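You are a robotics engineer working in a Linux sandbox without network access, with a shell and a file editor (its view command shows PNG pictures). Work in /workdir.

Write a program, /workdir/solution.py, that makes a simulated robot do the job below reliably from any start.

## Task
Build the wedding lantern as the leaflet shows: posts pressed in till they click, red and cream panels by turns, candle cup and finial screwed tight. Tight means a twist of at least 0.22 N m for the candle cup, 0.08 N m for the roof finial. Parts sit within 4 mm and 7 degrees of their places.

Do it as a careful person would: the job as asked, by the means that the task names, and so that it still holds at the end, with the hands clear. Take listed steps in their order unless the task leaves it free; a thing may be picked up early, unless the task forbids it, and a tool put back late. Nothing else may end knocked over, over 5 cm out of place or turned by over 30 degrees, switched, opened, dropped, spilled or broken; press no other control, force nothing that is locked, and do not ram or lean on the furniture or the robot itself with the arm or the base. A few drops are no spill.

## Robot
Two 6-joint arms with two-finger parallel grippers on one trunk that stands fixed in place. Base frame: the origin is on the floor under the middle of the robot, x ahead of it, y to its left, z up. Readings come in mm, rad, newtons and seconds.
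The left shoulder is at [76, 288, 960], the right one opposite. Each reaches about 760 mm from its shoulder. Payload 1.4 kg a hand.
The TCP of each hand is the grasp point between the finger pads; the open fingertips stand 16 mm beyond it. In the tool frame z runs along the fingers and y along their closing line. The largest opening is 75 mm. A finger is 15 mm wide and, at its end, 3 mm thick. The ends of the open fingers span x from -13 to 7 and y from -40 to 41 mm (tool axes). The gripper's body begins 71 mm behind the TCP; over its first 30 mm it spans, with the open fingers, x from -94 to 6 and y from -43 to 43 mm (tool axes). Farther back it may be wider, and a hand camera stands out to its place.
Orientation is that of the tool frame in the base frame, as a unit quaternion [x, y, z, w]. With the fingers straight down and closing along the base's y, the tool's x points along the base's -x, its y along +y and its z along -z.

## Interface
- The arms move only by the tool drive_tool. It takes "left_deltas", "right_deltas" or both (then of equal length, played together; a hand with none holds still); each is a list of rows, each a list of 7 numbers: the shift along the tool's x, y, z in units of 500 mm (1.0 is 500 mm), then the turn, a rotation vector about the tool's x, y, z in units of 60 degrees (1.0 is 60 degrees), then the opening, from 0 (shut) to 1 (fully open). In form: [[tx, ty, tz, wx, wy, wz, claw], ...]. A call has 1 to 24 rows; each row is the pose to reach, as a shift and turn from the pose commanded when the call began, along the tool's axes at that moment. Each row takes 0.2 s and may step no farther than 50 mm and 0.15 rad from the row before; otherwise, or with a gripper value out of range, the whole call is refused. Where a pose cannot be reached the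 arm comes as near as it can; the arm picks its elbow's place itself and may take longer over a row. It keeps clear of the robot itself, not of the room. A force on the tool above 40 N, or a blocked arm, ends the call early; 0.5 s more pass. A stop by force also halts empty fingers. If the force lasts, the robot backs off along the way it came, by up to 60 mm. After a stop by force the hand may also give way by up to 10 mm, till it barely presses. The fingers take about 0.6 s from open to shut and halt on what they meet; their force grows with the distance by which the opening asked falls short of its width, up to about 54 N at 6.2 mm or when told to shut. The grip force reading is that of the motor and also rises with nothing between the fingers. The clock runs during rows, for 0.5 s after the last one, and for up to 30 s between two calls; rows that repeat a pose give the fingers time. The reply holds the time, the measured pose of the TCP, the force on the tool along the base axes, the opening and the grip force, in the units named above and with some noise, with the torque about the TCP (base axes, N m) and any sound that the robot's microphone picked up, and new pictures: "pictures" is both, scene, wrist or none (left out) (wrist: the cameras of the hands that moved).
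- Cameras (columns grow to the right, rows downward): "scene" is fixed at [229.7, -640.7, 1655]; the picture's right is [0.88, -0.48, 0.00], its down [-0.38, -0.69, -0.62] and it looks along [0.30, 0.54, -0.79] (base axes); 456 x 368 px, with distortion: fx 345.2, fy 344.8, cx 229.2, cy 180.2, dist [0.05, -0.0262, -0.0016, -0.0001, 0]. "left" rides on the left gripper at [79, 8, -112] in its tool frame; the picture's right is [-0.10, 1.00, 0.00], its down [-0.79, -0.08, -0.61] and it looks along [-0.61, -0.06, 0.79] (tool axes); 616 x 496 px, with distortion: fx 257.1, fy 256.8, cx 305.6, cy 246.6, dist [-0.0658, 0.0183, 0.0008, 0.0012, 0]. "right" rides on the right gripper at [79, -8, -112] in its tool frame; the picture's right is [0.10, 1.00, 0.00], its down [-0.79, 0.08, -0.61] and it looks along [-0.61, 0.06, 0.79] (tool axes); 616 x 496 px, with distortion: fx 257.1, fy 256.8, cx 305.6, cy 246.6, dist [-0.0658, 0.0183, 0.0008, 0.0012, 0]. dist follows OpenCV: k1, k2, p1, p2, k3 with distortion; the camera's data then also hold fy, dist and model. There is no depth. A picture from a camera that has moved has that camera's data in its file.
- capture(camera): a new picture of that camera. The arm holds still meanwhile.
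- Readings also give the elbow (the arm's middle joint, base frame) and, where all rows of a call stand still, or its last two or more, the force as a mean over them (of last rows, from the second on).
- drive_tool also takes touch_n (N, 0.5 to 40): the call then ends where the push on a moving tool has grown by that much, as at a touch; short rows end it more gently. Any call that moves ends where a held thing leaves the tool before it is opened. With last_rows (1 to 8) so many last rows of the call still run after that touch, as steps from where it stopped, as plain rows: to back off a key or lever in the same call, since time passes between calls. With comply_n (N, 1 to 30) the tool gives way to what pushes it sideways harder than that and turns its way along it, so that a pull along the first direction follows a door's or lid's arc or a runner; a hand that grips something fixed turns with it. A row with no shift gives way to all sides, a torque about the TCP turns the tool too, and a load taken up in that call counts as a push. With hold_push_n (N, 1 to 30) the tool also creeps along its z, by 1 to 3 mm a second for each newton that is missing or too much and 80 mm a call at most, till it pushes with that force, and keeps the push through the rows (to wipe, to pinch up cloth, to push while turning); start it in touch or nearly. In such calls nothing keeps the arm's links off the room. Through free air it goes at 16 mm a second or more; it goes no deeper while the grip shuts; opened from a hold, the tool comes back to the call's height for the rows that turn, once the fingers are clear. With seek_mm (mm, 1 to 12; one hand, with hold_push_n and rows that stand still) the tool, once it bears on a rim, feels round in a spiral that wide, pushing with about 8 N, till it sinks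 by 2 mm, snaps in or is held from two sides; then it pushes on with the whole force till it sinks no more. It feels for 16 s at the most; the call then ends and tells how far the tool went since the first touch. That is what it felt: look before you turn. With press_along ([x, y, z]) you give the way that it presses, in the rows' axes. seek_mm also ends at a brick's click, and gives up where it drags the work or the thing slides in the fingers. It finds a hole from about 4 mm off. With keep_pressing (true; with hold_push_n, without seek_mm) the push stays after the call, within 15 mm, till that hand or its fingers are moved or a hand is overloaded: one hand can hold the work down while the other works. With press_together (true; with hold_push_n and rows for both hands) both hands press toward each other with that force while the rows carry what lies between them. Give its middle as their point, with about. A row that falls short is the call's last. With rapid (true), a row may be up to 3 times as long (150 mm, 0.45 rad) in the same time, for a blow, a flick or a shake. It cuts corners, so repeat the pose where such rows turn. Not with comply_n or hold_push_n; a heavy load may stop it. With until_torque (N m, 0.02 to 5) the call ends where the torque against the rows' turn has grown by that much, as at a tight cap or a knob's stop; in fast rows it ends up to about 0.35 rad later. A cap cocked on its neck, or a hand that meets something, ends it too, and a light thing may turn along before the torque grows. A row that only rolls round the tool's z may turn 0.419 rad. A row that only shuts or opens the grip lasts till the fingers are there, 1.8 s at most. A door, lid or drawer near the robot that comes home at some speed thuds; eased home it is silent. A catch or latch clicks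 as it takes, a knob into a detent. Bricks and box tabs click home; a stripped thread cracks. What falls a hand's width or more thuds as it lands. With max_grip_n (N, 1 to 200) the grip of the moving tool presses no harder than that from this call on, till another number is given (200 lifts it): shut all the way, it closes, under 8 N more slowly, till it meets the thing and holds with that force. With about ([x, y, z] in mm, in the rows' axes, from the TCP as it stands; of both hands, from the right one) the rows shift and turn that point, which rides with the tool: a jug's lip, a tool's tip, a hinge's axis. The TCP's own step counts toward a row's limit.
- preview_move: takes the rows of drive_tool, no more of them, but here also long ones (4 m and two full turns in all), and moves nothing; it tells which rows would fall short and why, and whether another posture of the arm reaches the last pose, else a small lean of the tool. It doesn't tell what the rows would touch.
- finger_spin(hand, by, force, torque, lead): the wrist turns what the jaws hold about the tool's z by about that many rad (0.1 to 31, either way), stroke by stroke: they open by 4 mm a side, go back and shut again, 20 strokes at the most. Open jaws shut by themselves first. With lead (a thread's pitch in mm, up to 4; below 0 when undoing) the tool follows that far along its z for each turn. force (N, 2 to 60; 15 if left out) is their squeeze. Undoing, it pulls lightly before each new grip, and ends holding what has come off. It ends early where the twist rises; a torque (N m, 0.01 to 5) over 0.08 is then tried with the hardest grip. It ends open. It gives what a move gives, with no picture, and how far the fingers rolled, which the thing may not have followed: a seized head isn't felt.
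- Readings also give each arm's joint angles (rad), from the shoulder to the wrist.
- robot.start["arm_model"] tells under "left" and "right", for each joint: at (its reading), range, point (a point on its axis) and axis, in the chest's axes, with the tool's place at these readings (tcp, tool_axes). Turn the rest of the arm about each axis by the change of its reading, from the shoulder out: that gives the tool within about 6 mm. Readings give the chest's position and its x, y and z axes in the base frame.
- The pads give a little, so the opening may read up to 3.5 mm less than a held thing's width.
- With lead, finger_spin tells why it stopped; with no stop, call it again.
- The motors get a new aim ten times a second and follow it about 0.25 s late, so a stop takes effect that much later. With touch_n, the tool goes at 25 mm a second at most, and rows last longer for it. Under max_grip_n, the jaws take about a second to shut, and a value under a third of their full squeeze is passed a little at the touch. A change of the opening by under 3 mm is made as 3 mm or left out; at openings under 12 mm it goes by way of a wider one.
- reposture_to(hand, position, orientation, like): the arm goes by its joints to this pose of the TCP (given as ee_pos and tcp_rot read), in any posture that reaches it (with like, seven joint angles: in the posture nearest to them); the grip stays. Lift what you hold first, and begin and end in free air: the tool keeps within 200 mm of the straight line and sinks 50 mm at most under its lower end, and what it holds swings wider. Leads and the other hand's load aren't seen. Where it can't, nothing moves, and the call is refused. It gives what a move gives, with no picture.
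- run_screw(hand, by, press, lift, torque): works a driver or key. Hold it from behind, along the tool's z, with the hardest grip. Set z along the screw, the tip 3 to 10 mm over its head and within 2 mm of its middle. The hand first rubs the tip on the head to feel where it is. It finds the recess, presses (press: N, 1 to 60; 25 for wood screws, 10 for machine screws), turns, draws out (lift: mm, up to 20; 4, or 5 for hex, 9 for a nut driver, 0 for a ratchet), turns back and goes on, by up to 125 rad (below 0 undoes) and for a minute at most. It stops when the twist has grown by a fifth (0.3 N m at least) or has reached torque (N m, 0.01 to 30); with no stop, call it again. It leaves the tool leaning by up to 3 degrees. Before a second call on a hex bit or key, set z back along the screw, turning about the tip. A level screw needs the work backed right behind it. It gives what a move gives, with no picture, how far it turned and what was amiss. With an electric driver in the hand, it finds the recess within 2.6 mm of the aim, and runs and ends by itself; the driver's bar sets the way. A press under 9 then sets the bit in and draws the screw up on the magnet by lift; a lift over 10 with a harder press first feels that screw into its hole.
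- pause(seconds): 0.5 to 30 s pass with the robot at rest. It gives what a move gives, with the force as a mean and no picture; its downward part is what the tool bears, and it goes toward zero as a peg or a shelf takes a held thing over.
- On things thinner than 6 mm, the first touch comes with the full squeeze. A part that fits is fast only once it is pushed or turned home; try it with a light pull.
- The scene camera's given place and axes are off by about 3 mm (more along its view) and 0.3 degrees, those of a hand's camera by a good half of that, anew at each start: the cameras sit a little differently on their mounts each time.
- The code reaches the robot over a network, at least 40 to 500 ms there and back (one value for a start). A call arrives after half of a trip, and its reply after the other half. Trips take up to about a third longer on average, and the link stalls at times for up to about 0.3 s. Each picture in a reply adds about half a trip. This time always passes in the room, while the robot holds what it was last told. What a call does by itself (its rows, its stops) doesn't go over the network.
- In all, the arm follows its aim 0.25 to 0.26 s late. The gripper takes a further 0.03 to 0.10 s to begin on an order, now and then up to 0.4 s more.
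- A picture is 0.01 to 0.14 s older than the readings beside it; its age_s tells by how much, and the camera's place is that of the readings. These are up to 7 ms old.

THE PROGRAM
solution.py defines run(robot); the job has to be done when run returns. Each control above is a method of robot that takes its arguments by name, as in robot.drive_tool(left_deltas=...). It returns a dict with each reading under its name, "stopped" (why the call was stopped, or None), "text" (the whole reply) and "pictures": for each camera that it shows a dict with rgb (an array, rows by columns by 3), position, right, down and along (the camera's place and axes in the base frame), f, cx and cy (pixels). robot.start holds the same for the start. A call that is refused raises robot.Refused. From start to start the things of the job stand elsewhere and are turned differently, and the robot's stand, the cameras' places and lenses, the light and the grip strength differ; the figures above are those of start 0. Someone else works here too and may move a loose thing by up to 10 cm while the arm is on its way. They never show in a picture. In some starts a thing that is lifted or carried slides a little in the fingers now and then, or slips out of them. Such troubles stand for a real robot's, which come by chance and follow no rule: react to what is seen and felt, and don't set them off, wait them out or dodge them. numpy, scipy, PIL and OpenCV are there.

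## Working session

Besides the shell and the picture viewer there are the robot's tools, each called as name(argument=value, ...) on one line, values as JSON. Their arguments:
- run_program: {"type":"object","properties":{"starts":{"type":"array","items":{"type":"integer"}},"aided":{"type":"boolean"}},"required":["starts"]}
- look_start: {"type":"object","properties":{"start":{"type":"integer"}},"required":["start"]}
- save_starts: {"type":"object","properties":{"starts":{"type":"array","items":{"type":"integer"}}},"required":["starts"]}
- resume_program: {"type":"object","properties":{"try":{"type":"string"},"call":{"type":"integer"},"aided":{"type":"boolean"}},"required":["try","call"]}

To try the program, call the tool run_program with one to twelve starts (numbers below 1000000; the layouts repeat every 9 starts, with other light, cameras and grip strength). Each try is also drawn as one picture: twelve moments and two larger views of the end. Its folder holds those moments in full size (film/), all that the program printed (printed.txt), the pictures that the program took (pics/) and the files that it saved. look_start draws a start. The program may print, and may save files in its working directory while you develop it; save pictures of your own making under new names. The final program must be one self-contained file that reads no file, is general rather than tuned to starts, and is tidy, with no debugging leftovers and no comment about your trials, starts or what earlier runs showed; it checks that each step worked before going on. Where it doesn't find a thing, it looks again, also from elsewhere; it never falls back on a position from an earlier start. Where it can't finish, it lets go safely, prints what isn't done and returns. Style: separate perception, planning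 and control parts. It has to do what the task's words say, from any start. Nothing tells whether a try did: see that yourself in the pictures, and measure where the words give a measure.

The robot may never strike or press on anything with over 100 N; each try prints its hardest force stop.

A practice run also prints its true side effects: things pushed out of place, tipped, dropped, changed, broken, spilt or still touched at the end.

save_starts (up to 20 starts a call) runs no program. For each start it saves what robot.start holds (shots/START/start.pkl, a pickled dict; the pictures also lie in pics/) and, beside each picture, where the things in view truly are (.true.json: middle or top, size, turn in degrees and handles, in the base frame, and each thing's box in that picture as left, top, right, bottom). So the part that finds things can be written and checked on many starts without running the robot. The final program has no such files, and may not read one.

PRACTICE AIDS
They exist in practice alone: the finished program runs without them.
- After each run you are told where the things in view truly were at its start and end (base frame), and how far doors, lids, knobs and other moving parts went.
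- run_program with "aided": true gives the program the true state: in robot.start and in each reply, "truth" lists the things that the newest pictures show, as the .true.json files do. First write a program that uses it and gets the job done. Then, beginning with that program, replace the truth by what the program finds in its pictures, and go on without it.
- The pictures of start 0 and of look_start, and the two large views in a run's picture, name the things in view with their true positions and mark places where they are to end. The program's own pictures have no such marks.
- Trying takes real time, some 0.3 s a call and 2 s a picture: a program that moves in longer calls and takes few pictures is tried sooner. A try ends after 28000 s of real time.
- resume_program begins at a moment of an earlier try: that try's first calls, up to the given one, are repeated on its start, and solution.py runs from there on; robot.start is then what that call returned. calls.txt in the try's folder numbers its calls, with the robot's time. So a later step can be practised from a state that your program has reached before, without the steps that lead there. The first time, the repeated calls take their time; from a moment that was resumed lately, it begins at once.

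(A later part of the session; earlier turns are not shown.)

```bash
cd /workdir; cat src/a_geometry.py src/c_belief.py
```

```text
"""Builds the wedding lantern: deck, candle cup, candle, posts, panels, crown, roof and finial.

The readings of the arms are off by degrees, so one Kalman filter holds the errors of the
arms and cameras together with the poses of all parts, and every picture refines it by fitting
the parts' edges. Units are mm, rad and N. Poses are 4 x 4 matrices; twists are (turn, shift).
"""
import contextlib
import dataclasses
import functools
import itertools
import math

import cv2
import numpy as np
from scipy.linalg import block_diag
from scipy.sparse.csgraph import dijkstra
from scipy.spatial import ConvexHull
from scipy.spatial.transform import Rotation

# ======================================================================================
# Geometry
# ======================================================================================

DEG = np.pi / 180
X, Y, Z = np.eye(3)


def turn(vector):
    """The rotation matrix of a rotation vector."""
    return cv2.Rodrigues(np.asarray(vector, float))[0]


def turn_vector(matrix):
    return Rotation.from_matrix(matrix[:3, :3]).as_rotvec()


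def pose(rotation=np.eye(3), place=(0, 0, 0)):
    result = np.eye(4)
    result[:3, :3], result[:3, 3] = rotation, place
    return result


def level(x=0.0, y=0.0, z=0.0, yaw=0.0):
    """An upright pose."""
    return pose(turn(Z * yaw), (x, y, z))


def shifted(start, shift):
    return pose(start[:3, :3], start[:3, 3] + shift)


def inverse(transform):
    back = transform[:3, :3].T
    return pose(back, -back @ transform[:3, 3])


def apply(transform, points):
    return np.asarray(points, float) @ transform[:3, :3].T + transform[:3, 3]


def adjoint(transform):
    """Carries a twist from the axes of a pose to those of its parent."""
    rotation = transform[:3, :3]
    result = np.zeros((6, 6))
    result[:3, :3] = result[3:, 3:] = rotation
    result[3:, :3] = np.cross(transform[:3, 3], rotation.T).T
    return result


def between(first, second, share):
    """The pose at a share of the straight way from one pose to another."""
    rotation = turn(turn_vector(first)) @ turn(turn_vector(inverse(first) @ second) * share)
    return pose(rotation, first[:3, 3] + (second - first)[:3, 3] * share)


def unit(vectors):
    return vectors / np.maximum(np.linalg.norm(vectors, axis=-1, keepdims=True), 1e-12)


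def wrap(angle, period=2 * np.pi):
    return (angle + period / 2) % period - period / 2


def yaw_of(transform):
    return np.arctan2(transform[1, 0], transform[0, 0])


def tilt_of(transform):
    return np.arccos(np.clip(transform[2, 2], -1, 1))


def ring(radius, z, count=20):
    angles = np.arange(count) * 2 * np.pi / count
    return np.c_[radius * np.cos(angles), radius * np.sin(angles), np.full(count, float(z))]


def box(xs, ys, zs):
    return np.array(list(itertools.product(xs, ys, zs)), float)


# ======================================================================================
# Arm kinematics
# ======================================================================================

SIDES = ("left", "right")
SHOULDER = {"left": np.array([60.0, 300, 960]), "right": np.array([60.0, -300, 960])}
MIRROR = {"left": -1, "right": 1}
JOINT_LOW = np.array([-2.583, -1.536, 0.45, -1.536, 0.035, -2.059])
JOINT_HIGH = np.array([3.019, 2.059, 3.054, 1.536, 3.107, 2.059])
SHOULDER_STEP, UPPER_ARM, FOREARM, WRIST_STEP = 20.0, 264.0, (245.0, 60.0), 74.0
TCP_FROM_WRIST = np.array([44.0, 0, 166.3])
TOOL_IN_FLANGE = turn(Y * np.pi / 2)
PAD = np.array([0.0, 0, 9])                             # the point of the pads that is put on a thing
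FULL_OPENING = 75.0
STIFFNESS = np.array([250, 250, 250, 10, 10, 10.0])     # of the joints, N m per rad


def joint_frames(side, angles):
    """The frames of the six joints and of the tool, and the joints' axes."""
    mirror = MIRROR[side]
    chain = ((SHOULDER[side], Z * mirror, 0), (X * SHOULDER_STEP, Y, 0),
             (Z * UPPER_ARM, Y, np.pi / 2), ((FOREARM[0], 0, FOREARM[1]), Y, 0),
             (X * WRIST_STEP, -Z * mirror, np.pi / 2), ((0, 0, 0), X * mirror, 0))
    frame, frames, axes = np.eye(4), [], []
    for (step, axis, zero), angle in zip(chain, angles):
        frame = frame @ pose(turn(axis * (angle - zero)), step)
        frames.append(frame)
        axes.append(frame[:3, :3] @ axis)
    frames.append(frame @ pose(TOOL_IN_FLANGE, TOOL_IN_FLANGE @ TCP_FROM_WRIST))
    return np.array(frames), np.array(axes)


def tool_pose(side, angles):
    return joint_frames(side, angles)[0][-1]


def joint_angles(side, tool):
    """The elbow-up joint angles for a tool pose, or None where it is too far away."""
    mirror = MIRROR[side]
    wrist = apply(tool, -TCP_FROM_WRIST) - SHOULDER[side]
    azimuth = np.arctan2(wrist[1], wrist[0])
    flange = turn(-Z * azimuth) @ tool[:3, :3] @ TOOL_IN_FLANGE.T
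    dip = np.arctan2(-flange[2, 0], flange[0, 0])
    swing = np.arcsin(np.clip(flange[1, 0], -1, 1))
    rest = (turn(Y * dip) @ turn(Z * swing)).T @ flange
    out = np.hypot(wrist[0], wrist[1]) - SHOULDER_STEP - WRIST_STEP * np.cos(dip)
    up = wrist[2] + WRIST_STEP * np.sin(dip)
    forearm = np.hypot(*FOREARM)
    cosine = (out ** 2 + up ** 2 - UPPER_ARM ** 2 - forearm ** 2) / (2 * UPPER_ARM * forearm)
    if abs(cosine) > 1:
        return None
    bend = np.arccos(cosine)
    lean = np.arctan2(out, up) - np.arctan2(forearm * np.sin(bend), UPPER_ARM + forearm * cosine)
    elbow = bend + np.arctan2(FOREARM[1], FOREARM[0])
    return np.array([mirror * azimuth, lean, elbow, dip - lean - elbow + np.pi / 2,
                     np.pi / 2 - mirror * swing, mirror * np.arctan2(rest[2, 1], rest[1, 1])])


def joint_margin(angles):
    """How far the nearest joint is from its limit."""
    if angles is None:
        return -1.0
    return min((angles - JOINT_LOW).min(), (JOINT_HIGH - angles).min())


def pushing(side, tool, force, point):
    """The command that makes the soft joints push with a force at a point while the tool stays put."""
    angles = joint_angles(side, tool)
    if angles is None:
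        return tool
    frames, axes = joint_frames(side, angles)
    torques = (np.cross(point - frames[:6, :3, 3], force) * axes).sum(1) / 1000
    return tool_pose(side, np.clip(angles + torques / STIFFNESS, JOINT_LOW, JOINT_HIGH))


def hand_pose(place, heading, pitch):
    """A tool pose with a level closing line and the fingers pitched from down toward a heading."""
    return pose(turn(Z * heading) @ turn(Y * (np.pi - pitch)), place)


def bearing(side, place):
    """The direction from a shoulder to a place."""
    return np.arctan2(place[1] - SHOULDER[side][1], place[0] - SHOULDER[side][0])


# ======================================================================================
# Perception: what is believed about the robot and the parts
# ======================================================================================

def spread(tilt, yaw, across, up):
    """Standard deviations of a twist; the angles are given in degrees."""
    return np.array([tilt * DEG, tilt * DEG, yaw * DEG, across, across, up])


class Belief:
    """The joint covariance of all frames."""

    def __init__(self):
        self.frames, self.covariance = [], np.zeros((0, 0))

    def add(self, frame, deviations):
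        self.frames.append(frame)
        start = len(self.covariance)
        self.covariance = block_diag(self.covariance, np.diag(np.square(deviations)))
        return np.arange(start, len(self.covariance))

    def shift(self, step):
        for frame in self.frames:
            frame.shift(step[frame.slots])

    def means(self):
        return [frame.mean.copy() for frame in self.frames]

    def restore(self, means):
        for frame, mean in zip(self.frames, means):
            frame.mean = mean.copy()

    @contextlib.contextmanager
    def on_trial(self):
        """Whatever is learnt inside this block is forgotten after it."""
        means, covariance = self.means(), self.covariance.copy()
        yield
        self.restore(means)
        self.covariance = covariance

    def gain(self, jacobian, information, noise):
        """The Kalman gain for a measurement given by its information, blurred by a noise."""
        cross = self.covariance @ jacobian.T
        return cross @ np.linalg.inv(np.eye(len(noise)) + information @ (jacobian @ cross + noise))

    def sharpen(self, jacobian, information, noise):
        change = self.gain(jacobian, information, noise) @ information @ jacobian @ self.covariance
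        self.covariance -= (change + change.T) / 2

    def measure(self, jacobian, residual, deviations):
        """Takes in a direct measurement."""
        information, noise = np.diag(1 / np.square(deviations)), np.zeros((len(residual),) * 2)
        self.shift(self.gain(jacobian, information, noise) @ information @ residual)
        self.sharpen(jacobian, information, noise)


class Frame:
    """A frame with an uncertain pose in its parent, or in the room where it has none."""

    def __init__(self, belief, parent, mean, deviations):
        self.belief, self.parent, self.mean = belief, parent, mean
        self.slots = belief.add(self, deviations)

    @property
    def pose(self):
        return self.parent.pose @ self.mean if self.parent else self.mean

    @property
    def place(self):
        return self.pose[:3, 3]

    def parent_twist(self):
        return self.parent.twist() if self.parent else np.zeros((6, len(self.belief.covariance)))

    def twist(self):
        """How this frame moves in the room with each of the belief's unknowns."""
        result = self.parent_twist()
        result[:, self.slots] += adjoint(self.pose)
        return result

    def twist_against(self, other):
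        """How this frame moves against another one, in its own axes."""
        return adjoint(inverse(self.pose)) @ (self.twist() - other.twist())

    def shift(self, step):
        self.mean = self.mean @ pose(turn(step[:3]), step[3:])

    def rides_on(self, other):
        return self is other or (self.parent is not None and self.parent.rides_on(other))

    def loosen(self, deviations, about=np.eye(4)):
        """Allows for an unseen small motion, given in the axes of a pose in this frame."""
        root = adjoint(about) * deviations
        self.belief.covariance[np.ix_(self.slots, self.slots)] += root @ root.T

    def put(self, parent, mean, deviations):
        """Forgets the old pose."""
        self.parent, self.mean = parent, mean
        self.belief.covariance[self.slots] = self.belief.covariance[:, self.slots] = 0
        self.loosen(deviations)

    def attach(self, parent):
        """Lets the frame ride on another parent from now on, without moving it."""
        where, before = self.pose, self.twist()
        self.parent, self.mean = parent, inverse(parent.pose) @ where if parent else where
        change = np.eye(len(self.belief.covariance))
        change[self.slots] = adjoint(inverse(where)) @ (before - self.parent_twist())
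        self.belief.covariance = change @ self.belief.covariance @ change.T


class Arm(Frame):
    """The true tool frame of an arm.

    Its unknowns are the joints' offsets, their sag under gravity, a part of the joints' error
    that changes as they move, shifts at the shoulder and at the tool, and the play of the first
    joint: half its width, and where in it the arm now lies.
    """

    OFFSET, SAG, DRIFT, BASE, TIP = slice(0, 6), slice(6, 12), slice(12, 18), slice(18, 21), slice(21, 24)
    PLAY, SLACK = 24, 25
    STRETCHED = 50 * DEG                    # with a straighter elbow the readings are less to be trusted
    DRIFT_SIZE = np.array([0.08, 0.15, 0.2, 0.3, 0.25, 0.25]) * DEG

    def __init__(self, belief, trunk, side):
        deviations = np.r_[np.array([1, 2, 2, 3, 2, 2]) * DEG, np.array([0, 1, 1, 1, 0.5, 0.5]) * DEG,
                           self.DRIFT_SIZE, [2.0] * 3, [1.0] * 3, 0.04 * DEG, 0.15 * DEG]
        super().__init__(belief, trunk, np.r_[np.zeros(24), 0.19 * DEG, 0], deviations)
        self.side, self.reading, self.angles, self.width = side, None, None, FULL_OPENING
        self.motor = None                   # the last angle of the first joint's motor
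        self.cached = None, None

    def read(self, reply):
        side = self.side
        self.reading = pose(Rotation.from_quat(reply[f"{side}_tcp_rot"]).as_matrix(), reply[f"{side}_ee_pos"])
        angles = joint_angles(side, self.reading)
        rough = np.delete(reply[f"{side}_joint angles"], 2)
        if angles is None or np.abs(angles - rough).max() > 0.02:
            angles = rough
        if self.angles is not None:
            travel = np.abs(angles - self.angles)
            self.drift(np.exp(-travel / 0.6 - travel.max() / 3), min(travel.max() * 10, 0.08))
            self.take_up_play(angles[0])
            stretch = min(angles[2], self.STRETCHED) - min(self.angles[2], self.STRETCHED)
            slots = self.slots[self.BASE]
            self.belief.covariance[slots, slots] += (np.array([0.35, 0.35, 0.2]) * stretch / DEG) ** 2
        self.angles, self.motor, self.width = angles, angles[0], reply[f"{side}_width"]
        self.cached = None, None

    def take_up_play(self, motor):
        """Follows the first joint's motor, which drags the arm along only at the ends of the play.

        After a long step the arm coasts on, to anywhere in the play.
        """
        step, self.motor = motor - self.motor, motor
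        play, slack, covariance = self.slots[self.PLAY], self.slots[self.SLACK], self.belief.covariance
        self.mean[self.SLACK] -= step
        if abs(step) > DEG:
            self.mean[self.SLACK] = covariance[slack] = covariance[:, slack] = 0
            covariance[slack, slack] = self.mean[self.PLAY] ** 2
        elif abs(self.mean[self.SLACK]) > abs(self.mean[self.PLAY]) + 0.05 * DEG:
            sign = np.sign(self.mean[self.SLACK])
            self.mean[self.SLACK] = sign * self.mean[self.PLAY]
            covariance[slack] = sign * covariance[play]
            covariance[:, slack] = sign * covariance[:, play]
        covariance[slack, slack] += min(abs(step), 0.05 * DEG) ** 2

    def drift(self, kept, jitter):
        slots, covariance = self.slots[self.DRIFT], self.belief.covariance
        self.mean[self.DRIFT] *= kept
        covariance[slots] *= kept[:, None]
        covariance[:, slots] *= kept
        covariance[slots, slots] += (1 - kept ** 2 + jitter) * self.DRIFT_SIZE ** 2

    def allow_for_contact(self):
        """An arm that bears on something bends more than its motors tell."""
        slots = self.slots[self.DRIFT]
        self.belief.covariance[slots, slots] += (3 * self.DRIFT_SIZE) ** 2

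    def shift(self, step):
        self.mean = self.mean + step

    def gravity(self, angles):
        """The hand's weight as a torque on each joint, in units of a 300 mm lever."""
        frames, axes = joint_frames(self.side, angles)
        levers = apply(frames[-1], (-44, 0, -110)) - frames[:6, :3, 3]
        return (np.cross(levers, -Z) * axes).sum(1) / 300

    def joint_error(self, angles):
        error = self.mean[self.OFFSET] + self.mean[self.SAG] * self.gravity(angles) + self.mean[self.DRIFT]
        error[0] += self.mean[self.SLACK]
        return error

    def chain(self, angles):
        """The true frames and axes of the joints, on the trunk, at these readings."""
        frames, axes = joint_frames(self.side, angles + self.joint_error(angles))
        frames[:, :3, 3] += self.mean[self.BASE]
        frames[-1] = frames[-1] @ level(*self.mean[self.TIP])
        return frames, axes

    def present_chain(self):
        if self.cached[0] != self.mean.tobytes():
            frames, axes = self.chain(self.angles)
            frames[-1] = frames[-1] @ inverse(tool_pose(self.side, self.angles)) @ self.reading
            self.cached = self.mean.tobytes(), (frames, axes, self.gravity(self.angles))
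        return self.cached[1]

    @property
    def pose(self):
        return self.parent.pose @ self.present_chain()[0][-1]

    def reach(self, places):
        """How far places lie from the shoulder, as seen from above."""
        shoulder = apply(self.parent.pose, SHOULDER[self.side] + self.mean[self.BASE])
        return np.linalg.norm((places - shoulder)[..., :2], axis=-1)

    def twist(self):
        frames, axes, gravity = self.present_chain()
        joints = np.c_[axes, np.cross(frames[:6, :3, 3], axes)].T
        own = np.c_[joints, joints * gravity, joints, np.eye(6)[:, 3:], adjoint(frames[-1])[:, 3:],
                    np.zeros(6), joints[:, 0]]
        result = self.parent.twist()
        result[:, self.slots] += adjoint(self.parent.pose) @ own
        return result

    def angles_for(self, target):
        """The joint readings at which the tool truly has this pose, or None."""
        local = shifted(inverse(self.parent.pose) @ target @ level(*-self.mean[self.TIP]), -self.mean[self.BASE])
        true = joint_angles(self.side, local)
        if true is None:
            return None
        angles = true - self.joint_error(true - self.mean[self.OFFSET])
        step = angles[0] - self.angles[0]
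        if abs(step) > 0.03 * DEG:
            angles[0] += self.mean[self.SLACK] + np.sign(step) * abs(self.mean[self.PLAY]) * (abs(step) < DEG)
        return angles

    def bodies(self, angles=None, width=None):
        """The gripper, its camera and the links as pairs of shape and pose."""
        frames = self.parent.pose @ (self.present_chain() if angles is None else self.chain(angles))[0]
        gripper = gripper_shape(round(self.width if width is None else width))
        links = [(shape, frames[joint]) for joint, shape in LINK_SHAPES.items()]
        return [(gripper, frames[-1]), (CAMERA_SHAPE, frames[-1])] + links


class Thing(Frame):
    """A part of the lantern, or the rack. It counts only once it has been found."""

    def __init__(self, belief, name, shape):
        super().__init__(belief, None, np.eye(4), np.zeros(6))
        self.name, self.shape, self.found = name, shape, False

    @property
    def root(self):
        """The lowest thing of those that this one stands on."""
        return self.parent.root if isinstance(self.parent, Thing) else self


def camera_pose(picture):
    axes = np.array([picture["right"], picture["down"], picture["along"]], float).T
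    return pose(Rotation.from_matrix(axes).as_matrix(), picture["position"])


class World:
    """The arms, the cameras and the parts."""

    def __init__(self, start):
        belief = self.belief = Belief()
        trunk = Frame(belief, None, np.eye(4), spread(0.5, 0.3, 5, 3))
        self.arms = {side: Arm(belief, trunk, side) for side in SIDES}
        self.read(start)
        self.cameras = {"scene": Frame(belief, None, camera_pose(start["pictures"]["scene"]), spread(0.3, 0.3, 3, 5))}
        for side, arm in self.arms.items():
            mount = inverse(arm.reading) @ camera_pose(start["pictures"][side])
            self.cameras[side] = Frame(belief, arm, mount, spread(0.25, 0.25, 1.3, 1.8))
        self.things = []
        self.rack, self.foot = self.add("rack", rack_shape()), self.add("foot", foot_shape())
        self.deck, self.roof = self.add("deck", deck_shape()), self.add("roof", roof_shape())
        self.crown, self.cup = self.add("crown", crown_shape()), self.add("candle cup", cup_shape())
        self.candle, self.finial = self.add("candle", candle_shape()), self.add("finial", finial_shape())
        self.loose = list(self.things)
        self.posts = [self.add(f"post {index + 1}", post_shape()) for index in range(6)]
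        self.panels = [self.add(f"{name} panel {index + 1}", panel_shape(colour))
                       for name, colour in (("red", "red"), ("cream", "white")) for index in range(3)]
        for index, (post, panel) in enumerate(zip(self.posts, self.panels)):
            post.put(self.rack, post_in_rack(index), spread(0.4, 0, 0.4, 0.2))
            panel.put(self.rack, panel_in_rack(index), spread(0.4, 0.4, 0.4, 0.2))

    def add(self, name, shape):
        self.things.append(Thing(self.belief, name, shape))
        return self.things[-1]

    def read(self, reply):
        for arm in self.arms.values():
            arm.read(reply)

    def known(self):
        return [thing for thing in self.things if thing.found]

    def load_of(self, carrier):
        """The carrier, if it is a part, and all that rides on it."""
        return [thing for thing in self.things if thing.rides_on(carrier)]

    def lose(self, thing):
        for rider in self.load_of(thing):
            rider.found = False


def take_hold(arm, thing, grip, rolls):
    """Lets a thing ride on a hand, centred between the pads; held by a round part, it may roll between them."""
    thing.attach(arm)
    thing.loosen(np.array([1.0 * DEG, 1.0 * DEG, 1.0 * DEG, 0.5, 1.5, 0.3]), grip)
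    tool, held = inverse(thing.mean @ grip), [0, 2, 4]
    link = adjoint(inverse(grip)) @ thing.twist_against(arm)
    arm.belief.measure(link[held], np.r_[turn_vector(tool), tool[:3, 3]][held], np.array([0.3 * DEG, 0.5 * DEG, 0.3]))
    thing.loosen(spread(0, 5 * rolls, 0, 0))


def allow_for_slip(thing, size=1.0):
    """A held thing can swing and slide between the pads."""
    thing.loosen(size * np.array([0.1 * DEG, 1.0 * DEG, 0.1 * DEG, 0.5, 0.05, 0.5]), inverse(thing.mean) @ level(*PAD))
```

```bash
cd /workdir; cat src/d_vision.py
```

```text
# ======================================================================================
# Perception: pictures
# ======================================================================================

# Brightness, red over green and green over blue, as logarithms against the table's colour:
# their means, then their spreads.
COLOURS = {
    "table": ((-0.08, 0.0, 0.0), (0.22, 0.04, 0.04)),
    "grey": ((-0.85, 0.17, 0.14), (0.25, 0.045, 0.045)),
    "dark wood": ((-0.90, 0.44, 0.18), (0.32, 0.085, 0.06)),
    "light wood": ((-0.25, 0.36, 0.45), (0.30, 0.06, 0.08)),
    "brass": ((-0.45, 0.42, 1.05), (0.40, 0.11, 0.25)),
    "red": ((-0.70, 1.00, 0.24), (0.35, 0.20, 0.14)),
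    "white": ((-0.10, 0.23, 0.27), (0.25, 0.05, 0.05)),
}
PANEL_PROUD = 4.0       # a panel that shows higher than this is not in its slot


class View:
    """A picture with the belief about the camera that took it."""

    def __init__(self, world, name, picture):
        self.world, self.name, self.camera = world, name, world.cameras[name]
        self.rgb = np.asarray(picture["rgb"], np.float32)
        self.focal = np.array([picture["f"], picture.get("fy", picture["f"])])
        self.centre = np.array([picture["cx"], picture["cy"]])
        self.distortion = np.array(picture.get("dist", np.zeros(5)), float)
        self.smooth = cv2.GaussianBlur(self.rgb, (0, 0), 0.7)
        self.linear = cv2.GaussianBlur((self.rgb / 255) ** 2.2, (0, 0), 0.7)

    def pixels(self, points):
        """Where points of the room fall in the picture; far outside it if behind the camera."""
        local = apply(inverse(self.camera.pose), points)
        depth = np.maximum(local[..., 2], 1e-3)
        x, y = np.clip(local[..., 0] / depth, -3, 3), np.clip(local[..., 1] / depth, -3, 3)
        k1, k2, p1, p2, _ = self.distortion
        square = np.minimum(x * x + y * y, 3)
        gain = 1 + k1 * square + k2 * square ** 2
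        bent = np.stack([x * gain + 2 * p1 * x * y + p2 * (square + 2 * x * x),
                         y * gain + p1 * (square + 2 * y * y) + 2 * p2 * x * y], -1)
        return np.where(local[..., 2:] > 20, bent * self.focal + self.centre, -1e3)

    def inside(self, pixels, border=5):
        return ((pixels > border) & (pixels < np.array(self.rgb.shape[1::-1]) - 1 - border)).all(-1)

    def scale(self, place):
        """Pixels per millimetre at a place."""
        return self.focal[0] / np.linalg.norm(place - self.camera.place)

    def unhidden(self, points, owner=None, ignored=()):
        """Which points lie in the picture and behind neither the robot nor a known part."""
        eye, seen = self.camera.place, self.inside(self.pixels(points))
        screens = [(thing.shape, thing.pose, (-0.15, 0.3) if thing is owner else (0.7, 2.5))
                   for thing in self.world.things if (thing.found or thing is owner) and thing not in ignored]
        for side, arm in self.world.arms.items():
            own = side == self.name
            screens += [(shape, where, (1.0 if own else 4.0, 2.5)) for shape, where in arm.bodies()[:1 if own else None]]
        for shape, where, slack in screens:
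            if seen.any():
                back = inverse(where)
                seen[seen] = ~shape.hides(apply(back, eye), apply(back, points[seen]), *slack)
        return seen

    def edge_maps(self):
        """For twelve directions, how clear an edge with that normal each pixel shows."""
        blurred = cv2.GaussianBlur(self.smooth, (0, 0), 0.8)
        gx, gy = cv2.Sobel(blurred, -1, 1, 0, scale=1 / 8), cv2.Sobel(blurred, -1, 0, 1, scale=1 / 8)
        xx, xy, yy = (gx * gx).sum(2), (gx * gy).sum(2), (gy * gy).sum(2)
        maps = []
        for angle in np.arange(12) * np.pi / 12:
            cos, sin = np.float32(np.cos(angle)), np.float32(np.sin(angle))
            along = np.maximum(xx * cos * cos + 2 * xy * cos * sin + yy * sin * sin, 0)
            clear = np.maximum(np.sqrt(along) - 1.5 * np.sqrt(np.maximum(xx + yy - along, 0)), 0)
            maps.append(cv2.GaussianBlur(clear / (clear + 4), (0, 0), 1.0))
        return np.pad(np.array(maps)[:, 1:-1, 1:-1], ((0, 0), (1, 1), (1, 1)), constant_values=0.15)

    def support(self, pixels, bins):
        """How many clear edges of these directions the picture has, for each set of pixels."""
        _, height, width = self.edge_maps.shape
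        column = np.clip(pixels[..., 0] + 0.5, 0, width - 1).astype(np.int32)
        row = np.clip(pixels[..., 1] + 0.5, 0, height - 1).astype(np.int32)
        return self.edge_maps.ravel()[(bins * height + row) * width + column].sum(-1)

    def tones(self):
        """Each pixel's colour against that of the table, which is the commonest blue in view."""
        red, green, blue = np.moveaxis(np.log(self.smooth + 6), 2, 0)
        tones = np.stack([(red + green + blue) / 3, red - green, green - blue], -1)
        bluish = tones[(tones[..., 1] < -0.1) & (tones[..., 2] < -0.1) & (tones[..., 0] > 3.8)]
        return tones - (np.median(bluish, axis=0) if len(bluish) > 500 else np.array([4.95, -0.24, -0.22]))

    def colour_maps(self):
        """For each colour, how well each pixel shows it, from 0 to 1."""
        return {name: 1 / (1 + ((((self.tones - mean) / size) ** 2).sum(-1) / 8) ** 2)
                for name, (mean, size) in COLOURS.items()}

    def colour_at(self, colour, points):
        pixels = self.pixels(points)
        inside = self.inside(pixels, 0)
        column, row = np.moveaxis(np.where(inside[..., None], np.round(pixels), 0).astype(int), -1, 0)
        return np.where(inside, self.colour_maps[colour][row, column], 0.3)

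    def edges_near(self, pixels, normals, dark, reach):
        """The offsets and strengths of the three clearest edges across each of these pixels."""
        steps = np.arange(-reach - 1, reach + 1.01, 0.5)
        tangents = np.c_[-normals[:, 1], normals[:, 0]]
        grid = ((pixels + np.multiply.outer([-1, 0, 1], tangents))[:, :, None]
                + steps[:, None] * normals[:, None]).astype(np.float32).reshape(-1, len(steps), 2)

        def slopes(image):
            profile = cv2.remap(image, grid, None, cv2.INTER_CUBIC, borderMode=cv2.BORDER_REPLICATE)
            profile = profile.reshape(3, len(pixels), len(steps), 3).mean(0)
            return profile[:, 2:] - profile[:, :-2]

        slope = slopes(self.smooth)
        contrast, light = np.linalg.norm(slope, axis=2), np.linalg.norm(slopes(self.linear), axis=2)
        before, at, after = light[:, :-2], light[:, 1:-1], light[:, 2:]
        peaks = (at >= after) & (at > before) & (dark[:, None] * slope[:, 1:-1, 0] <= 0)
        strengths = peaks * contrast[:, 1:-1]
        offsets = steps[2:-2] + 0.25 * (before - after) / np.minimum(before - 2 * at + after, -1e-9)
        best = np.argsort(-strengths, axis=1)[:, :3]
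        return np.take_along_axis(offsets * peaks, best, 1), np.take_along_axis(strengths, best, 1)


class Outline:
    """The visible edge points of a thing in a view, and the picture's edges near them."""

    def __init__(self, view, thing):
        self.view, self.thing = view, thing
        rows = thing.shape.outline(apply(inverse(thing.pose), view.camera.place))
        rows = rows[view.unhidden(apply(thing.pose, rows[:, :3]), thing)]
        self.points, self.ways, self.dark, self.faint = rows[:, :3], rows[:, 3:6], rows[:, 6], rows[:, 7] > 0
        self.aim()

    def __len__(self):
        return len(self.points)

    def project(self, change=np.eye(4)):
        return self.view.pixels(apply(self.thing.pose @ change, self.points))

    def aim(self):
        """Takes the pixels, normals and pixel motions per twist at the believed pose."""
        self.pixels = self.project()
        tangents = unit(self.view.pixels(apply(self.thing.pose, self.points + 0.3 * self.ways)) - self.pixels)
        self.normals = np.c_[tangents[:, 1], -tangents[:, 0]]
        changes = [pose(turn(axis * 1e-3)) for axis in np.eye(3)] + [level(*axis * 1e-3) for axis in np.eye(3)]
        self.motion = np.stack([(self.project(change) - self.pixels) * 1e3 for change in changes], -1)
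        self.jacobian = np.einsum("ki,kij->kj", self.normals, self.motion)

    def bins(self):
        return np.round(np.arctan2(self.normals[:, 1], self.normals[:, 0]) * 12 / np.pi).astype(int) % 12

    def support(self, pixels):
        return self.view.support(pixels, self.bins())

    def search(self, reach):
        self.aim()
        self.offsets, self.strengths = self.view.edges_near(self.pixels, self.normals, self.dark, reach)

    def misses(self):
        return self.offsets - ((self.project() - self.pixels) * self.normals).sum(1)[:, None]

    def equations(self, tolerance):
        """The normal equations for the thing's twist; edges beyond the tolerance hardly count."""
        misses = self.misses()
        weights = (np.minimum(self.strengths / 12, 1) ** 2) / (1 + (misses / tolerance) ** 2) ** 2
        best = weights.argmax(1)[:, None]
        miss, weight = np.take_along_axis(misses, best, 1)[:, 0], np.take_along_axis(weights, best, 1)[:, 0]
        weighted = self.jacobian.T * weight / 0.45 ** 2
        swelling = (self.jacobian[:, 3:] * self.points) @ self.thing.shape.thin
        weighted -= np.outer(weighted @ swelling, swelling * weight) / (swelling ** 2 @ weight + 30)
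        return weighted @ self.jacobian, weighted @ miss

    def agreement(self):
        """The share of the edge points that the picture bears out."""
        met = ((np.abs(self.misses()) < 0.9) & (self.strengths > 3.5)).any(1)
        return met.sum() / max((met | ~self.faint).sum(), 1)


class EdgeFit:
    """An iterated Kalman update from outlines, which can be kept or undone."""

    MODEL_NOISE = np.square(spread(0.12, 0.12, 0.12, 0.15))

    def __init__(self, belief):
        self.belief, self.prior, self.step, self.last = belief, belief.means(), np.zeros(len(belief.covariance)), None

    def improve(self, outlines, tolerances):
        link = np.vstack([outline.thing.twist_against(outline.view.camera) for outline in outlines])
        noise = np.diag(np.tile(self.MODEL_NOISE, len(outlines)))
        for tolerance in tolerances:
            matrices, vectors = zip(*(outline.equations(tolerance) for outline in outlines))
            self.last = link, block_diag(*matrices), noise
            self.step = self.belief.gain(*self.last) @ (np.concatenate(vectors) + self.last[1] @ link @ self.step)
            self.belief.restore(self.prior)
            self.belief.shift(self.step)

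    def keep(self):
        self.belief.sharpen(*self.last)

    def undo(self):
        self.belief.restore(self.prior)


def colour_share(view, thing, instead=None):
    """How well the picture shows a thing's own colours, or another one instead, where it is believed."""
    shares = []
    for colour, points in thing.shape.spots:
        if colour != "table":
            points = apply(thing.pose, points)
            shares += list(view.colour_at(instead or colour, points[view.unhidden(points, ignored=[thing])]))
    return np.mean(shares) if shares else 0.0


def match_coarsely(outlines):
    """Takes as edges the outlines' best match when moved as one, by sampling what the belief allows."""
    view, first = outlines[0].view, outlines[0].thing
    link = first.twist_against(view.camera)
    variances, root = np.linalg.eigh(link @ first.belief.covariance @ link.T)
    root *= np.sqrt(np.abs(variances))
    motions = [outline.motion @ adjoint(inverse(outline.thing.pose) @ first.pose) @ root for outline in outlines]
    every = sum(map(len, outlines)) // 250 + 1
    motion = np.vstack(motions)[::every].astype(np.float32)
    pixels = np.vstack([outline.pixels for outline in outlines])[::every].astype(np.float32)
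    bins = np.concatenate([outline.bins() for outline in outlines])[::every]
    _, sizes, ways = np.linalg.svd(motion.reshape(-1, 6) / np.sqrt(len(motion)), full_matrices=False)
    if np.linalg.norm(sizes) < 1:
        return False
    random = np.random.default_rng(0)
    count = int(np.clip(40 * np.prod(np.maximum(sizes, 1)), 1500, 30000))
    samples = np.r_[np.zeros((1, 6)), random.normal(size=(count, 6)) * np.where(sizes > 1, 1.5, 0.5)]
    for scatter in (1.6, 0.8, 0.4, 0):
        batches = np.array_split((samples @ ways).astype(np.float32), len(samples) // 500)
        moves = ((batch @ motion.reshape(-1, 6).T).reshape(len(batch), -1, 2) for batch in batches)
        scores = np.concatenate([view.support(pixels + move, bins) for move in moves]) * (1 - 0.008 * (samples ** 2).sum(1))
        best = samples[np.argsort(-scores)[:40]]
        samples = np.r_[best, np.repeat(best, 25, 0) + random.normal(size=(1000, 6)) * scatter / np.maximum(sizes, 1.5)]
    for outline, own in zip(outlines, motions):
        outline.offsets = (own @ (best[0] @ ways) * outline.normals).sum(1)[:, None]
        outline.strengths = np.full_like(outline.offsets, 3.0)
    return True


def fit_edges(view, things):
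    """Moves the belief to where the outlines best meet the picture's edges; gives the fit, the outlines and a score."""
    def visible():
        outlines = [Outline(view, thing) for thing in things]
        outlines = [outline for outline in outlines if len(outline) >= 10]
        return outlines if sum(map(len, outlines)) >= 14 else []

    fit, outlines = EdgeFit(view.world.belief), visible()
    if outlines and match_coarsely(outlines):
        fit.improve(outlines, (1e3, 1e3))
        outlines = visible()
    if not outlines:
        return fit, [], 0.0
    for reach, tolerances in ((4, (3, 2, 1.5)), (3, (1.5, 1, 0.8)), (2, (0.8,))):
        for outline in outlines:
            outline.search(reach)
        fit.improve(outlines, tolerances)
    return fit, outlines, np.average([outline.agreement() for outline in outlines], weights=list(map(len, outlines)))


def track(view, things):
    """Fits things that stand on one another: True for the seen, False for the missed, None for the hidden."""
    belief, arm = view.world.belief, view.camera.parent
    fit, outlines, score = fit_edges(view, things)
    if arm and sum(map(len, outlines)) > 100 and score < 0.72 and not things[0].root.parent:
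        fitted, covariance = belief.means(), belief.covariance.copy()
        fit.undo()
        arm.allow_for_contact()
        wider = fit_edges(view, things)
        if wider[2] > max(score + 0.1, 0.72):
            fit, outlines, score = wider
        else:
            belief.restore(fitted)
            belief.covariance = covariance
    seen = dict.fromkeys(things)
    for outline in outlines:
        seen[outline.thing] = bool(outline.agreement() >= 0.5 and colour_share(view, outline.thing, "table") < 0.4)
    good = [outline for outline in outlines if seen[outline.thing]]
    if sum(map(len, good)) <= sum(map(len, outlines)) / 2:
        fit.undo()
        return {thing: verdict and False for thing, verdict in seen.items()}
    fit.improve(good, (0.7,))
    fit.keep()
    return seen


def best_match(views, thing, poses, costs):
    """Of many poses near the believed one, that which the pictures bear out best for its cost."""
    support, count = 0.0, 10
    for outline in (Outline(view, thing) for view in views):
        if len(outline):
            points = outline.points @ poses[:, :3, :3].transpose(0, 2, 1) + poses[:, None, :3, 3]
            support, count = support + outline.support(outline.view.pixels(points)), count + len(outline)
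    return poses[np.argmax(support / count - costs)]


def follow_slip(views, thing):
    """Finds a held thing in the pictures, where it may have swung or slid between the pads."""
    allow_for_slip(thing)
    with thing.belief.on_trial():
        fits = [fit_edges(view, [thing])[1:] for view in views]
    if any(outlines and score < 0.8 for outlines, score in fits):
        print("     slip?", [(round(score, 2), sum(map(len, outlines))) for outlines, score in fits], rel(thing.mean))
        pads = thing.parent.pose @ level(*PAD)
        held = inverse(pads) @ thing.pose
        step = 0.8 / np.linalg.norm(apply(held, thing.shape.cloud), axis=1).max()
        swings = np.arange(-round(0.4 / step), round(0.4 / step) + 1) * step
        slides = box(range(-6, 7, 2), [0], range(-16, 7))
        poses = np.repeat([pads @ pose(turn(Y * swing)) @ held for swing in swings], len(slides), 0)
        poses[:, :3, 3] += np.tile(slides @ [np.cross(pads[:3, 1], Z), pads[:3, 1], Z], (len(swings), 1))
        costs = np.add.outer((swings / 0.25) ** 2, (slides[:, 0] / 3) ** 2 + (slides[:, 2] / 10) ** 2).ravel() / 70
        thing.mean = inverse(thing.parent.pose) @ best_match(views, thing, poses, costs)
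        thing.loosen(np.array([0.2 * DEG, 1.5 * step, 0.2 * DEG, 1.2, 0.1, 1.0]), inverse(thing.mean) @ level(*PAD))
    return any([track(view, [thing])[thing] for view in views])


def follow_lean(views, panel):
    """Finds how a panel leans in its slot, and tells how much higher than believed it stands."""
    changes = box(np.arange(-4, 4.1, 0.5) * DEG, (-1, 0, 1), np.arange(-1, 16, 0.5))
    poses = np.array([panel.pose @ pose(turn(Y * lean), (0, aside, up)) for lean, aside, up in changes])
    change = inverse(panel.pose) @ best_match(views, panel, poses, 0.03 * (changes[:, 2] > 2) + np.abs(changes[:, 0]) / 10)
    panel.mean = panel.mean @ pose(change[:3, :3], change[:3, 3] * (change[2, 3] > PANEL_PROUD))
    return change[2, 3]


def observe(view, first=(), skipped=()):
    """Updates the belief from all that a view shows, and tells for each thing whether it was seen."""
    world, groups, seen = view.world, {}, {}
    things = [thing for thing in world.known()
              if thing not in skipped and (view.name == "scene" or view.scale(thing.root.place) > 0.55)]
    things.sort(key=lambda thing: (thing not in first, -thing.root.shape.radius * view.scale(thing.root.place)))
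    for thing in things:
        if not (thing is world.foot and world.deck.parent is thing):
            groups.setdefault(thing.root, []).append(thing)
    for group in groups.values():
        seen.update(track(view, group))
    return seen


def candidates(view, thing, around, reach):
    """The upright poses on the table at which a view best shows a thing's colours and edges."""
    shape = thing.shape
    step = np.clip(shape.radius / 10, 3, 9)
    xs, ys = (np.arange(around[axis] - reach[axis], around[axis] + reach[axis], step) for axis in (0, 1))
    places = np.stack(np.meshgrid(xs, ys, [TABLE_Z], indexing="ij"), -1).reshape(-1, 3)
    free = view.inside(view.pixels(places + shape.middle), 0)
    for other in view.world.known():
        if not other.rides_on(thing) and other.parent is None:
            local = apply(inverse(other.pose), places + Z * 3)
            for planes in other.shape.solids:
                free &= (local @ planes[:, :3].T + planes[:, 3]).max(1) > 6
    scores, yaws = np.zeros(len(places)), np.zeros(len(places))
    for yaw in np.arange(0, shape.period, 5 * DEG) if shape.period > np.pi else [0.0]:
        own, table = [], []
        for colour, points in shape.spots:
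            shares = view.colour_at(colour, places[free, None] + apply(level(yaw=yaw), points))
            (table if colour == "table" else own).append(shares)
        score = np.zeros(len(places))
        score[free] = np.hstack(own).mean(1) * (0.4 + 0.6 * np.hstack(table).mean(1))
        yaws, scores = np.where(score > scores, yaw, yaws), np.maximum(score, scores)
    results = []
    while len(results) < 3 and scores.max() > 0.25:
        best = scores.argmax()
        results.append((scores[best], level(*places[best], yaws[best])))
        scores[np.linalg.norm(places - places[best], axis=1) < shape.radius] = 0
    return results


def detect(view, thing, around=(620, 0), reach=(300, 620)):
    """Looks for a thing that stands somewhere on the table, and takes it into the belief."""
    before = thing.belief.means(), thing.belief.covariance.copy(), thing.parent
    for _, guess in candidates(view, thing, around, reach):
        thing.put(None, guess, spread(0.1, 3 if thing.shape.period else 0, 8, 0.2))
        if 0 < thing.shape.period < np.pi:
            thing.mean = max((guess @ level(yaw=yaw) for yaw in np.arange(0, thing.shape.period, 4 * DEG)),
                             key=lambda turned: edge_support(view, thing, turned))
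        camera = adjoint(inverse(guess)) @ view.camera.twist()
        thing.belief.covariance = carry_along(thing, camera, view.camera.place)
        if track(view, [thing])[thing] and colour_share(view, thing) > 0.65:
            for rider in view.world.load_of(thing):
                rider.found = True
            return True
        thing.belief.restore(before[0])
        thing.belief.covariance, thing.parent = before[1].copy(), before[2]
    return False


def carry_along(thing, camera_twist, eye):
    """The covariance in which a thing placed by one view slides on the table as that view errs."""
    ray = apply(inverse(thing.pose), eye)
    change = np.eye(len(thing.belief.covariance))
    change[thing.slots[3:5]] += camera_twist[3:5] - np.outer(ray[:2] / ray[2], camera_twist[5])
    return change @ thing.belief.covariance @ change.T


def edge_support(view, thing, where):
    """How well the picture's edges match the thing near a pose, allowing for a small shift."""
    thing.mean = where
    outline = Outline(view, thing)
    if not len(outline):
        return 0.0
    shifts = box(range(-4, 5), range(-4, 5), [0])[:, None, :2] * max(1.0, 2 * view.scale(thing.place))
    return outline.support(outline.pixels + shifts).max() / len(outline)


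class Table:
    """The table top as the scene camera shows it."""

    def __init__(self, view):
        xs, ys = np.arange(250, 1000, 5), np.arange(-700, 700, 5)
        places = box(xs, ys, [TABLE_Z])
        bare = (view.colour_at("table", places) > 0.5).reshape(len(xs), len(ys)).astype(np.uint8)
        _, labels, stats, _ = cv2.connectedComponentsWithStats(cv2.morphologyEx(bare, cv2.MORPH_OPEN, np.ones((3, 3))))
        self.edges = ConvexHull(places[(labels == 1 + stats[1:, cv2.CC_STAT_AREA].argmax()).ravel(), :2]).equations
        self.places = places[self.margin(places) > 20]

    def margin(self, places):
        """How far places lie inside the table's edge."""
        return -(places[..., :2] @ self.edges[:, :2].T + self.edges[:, 2]).max(-1)
```

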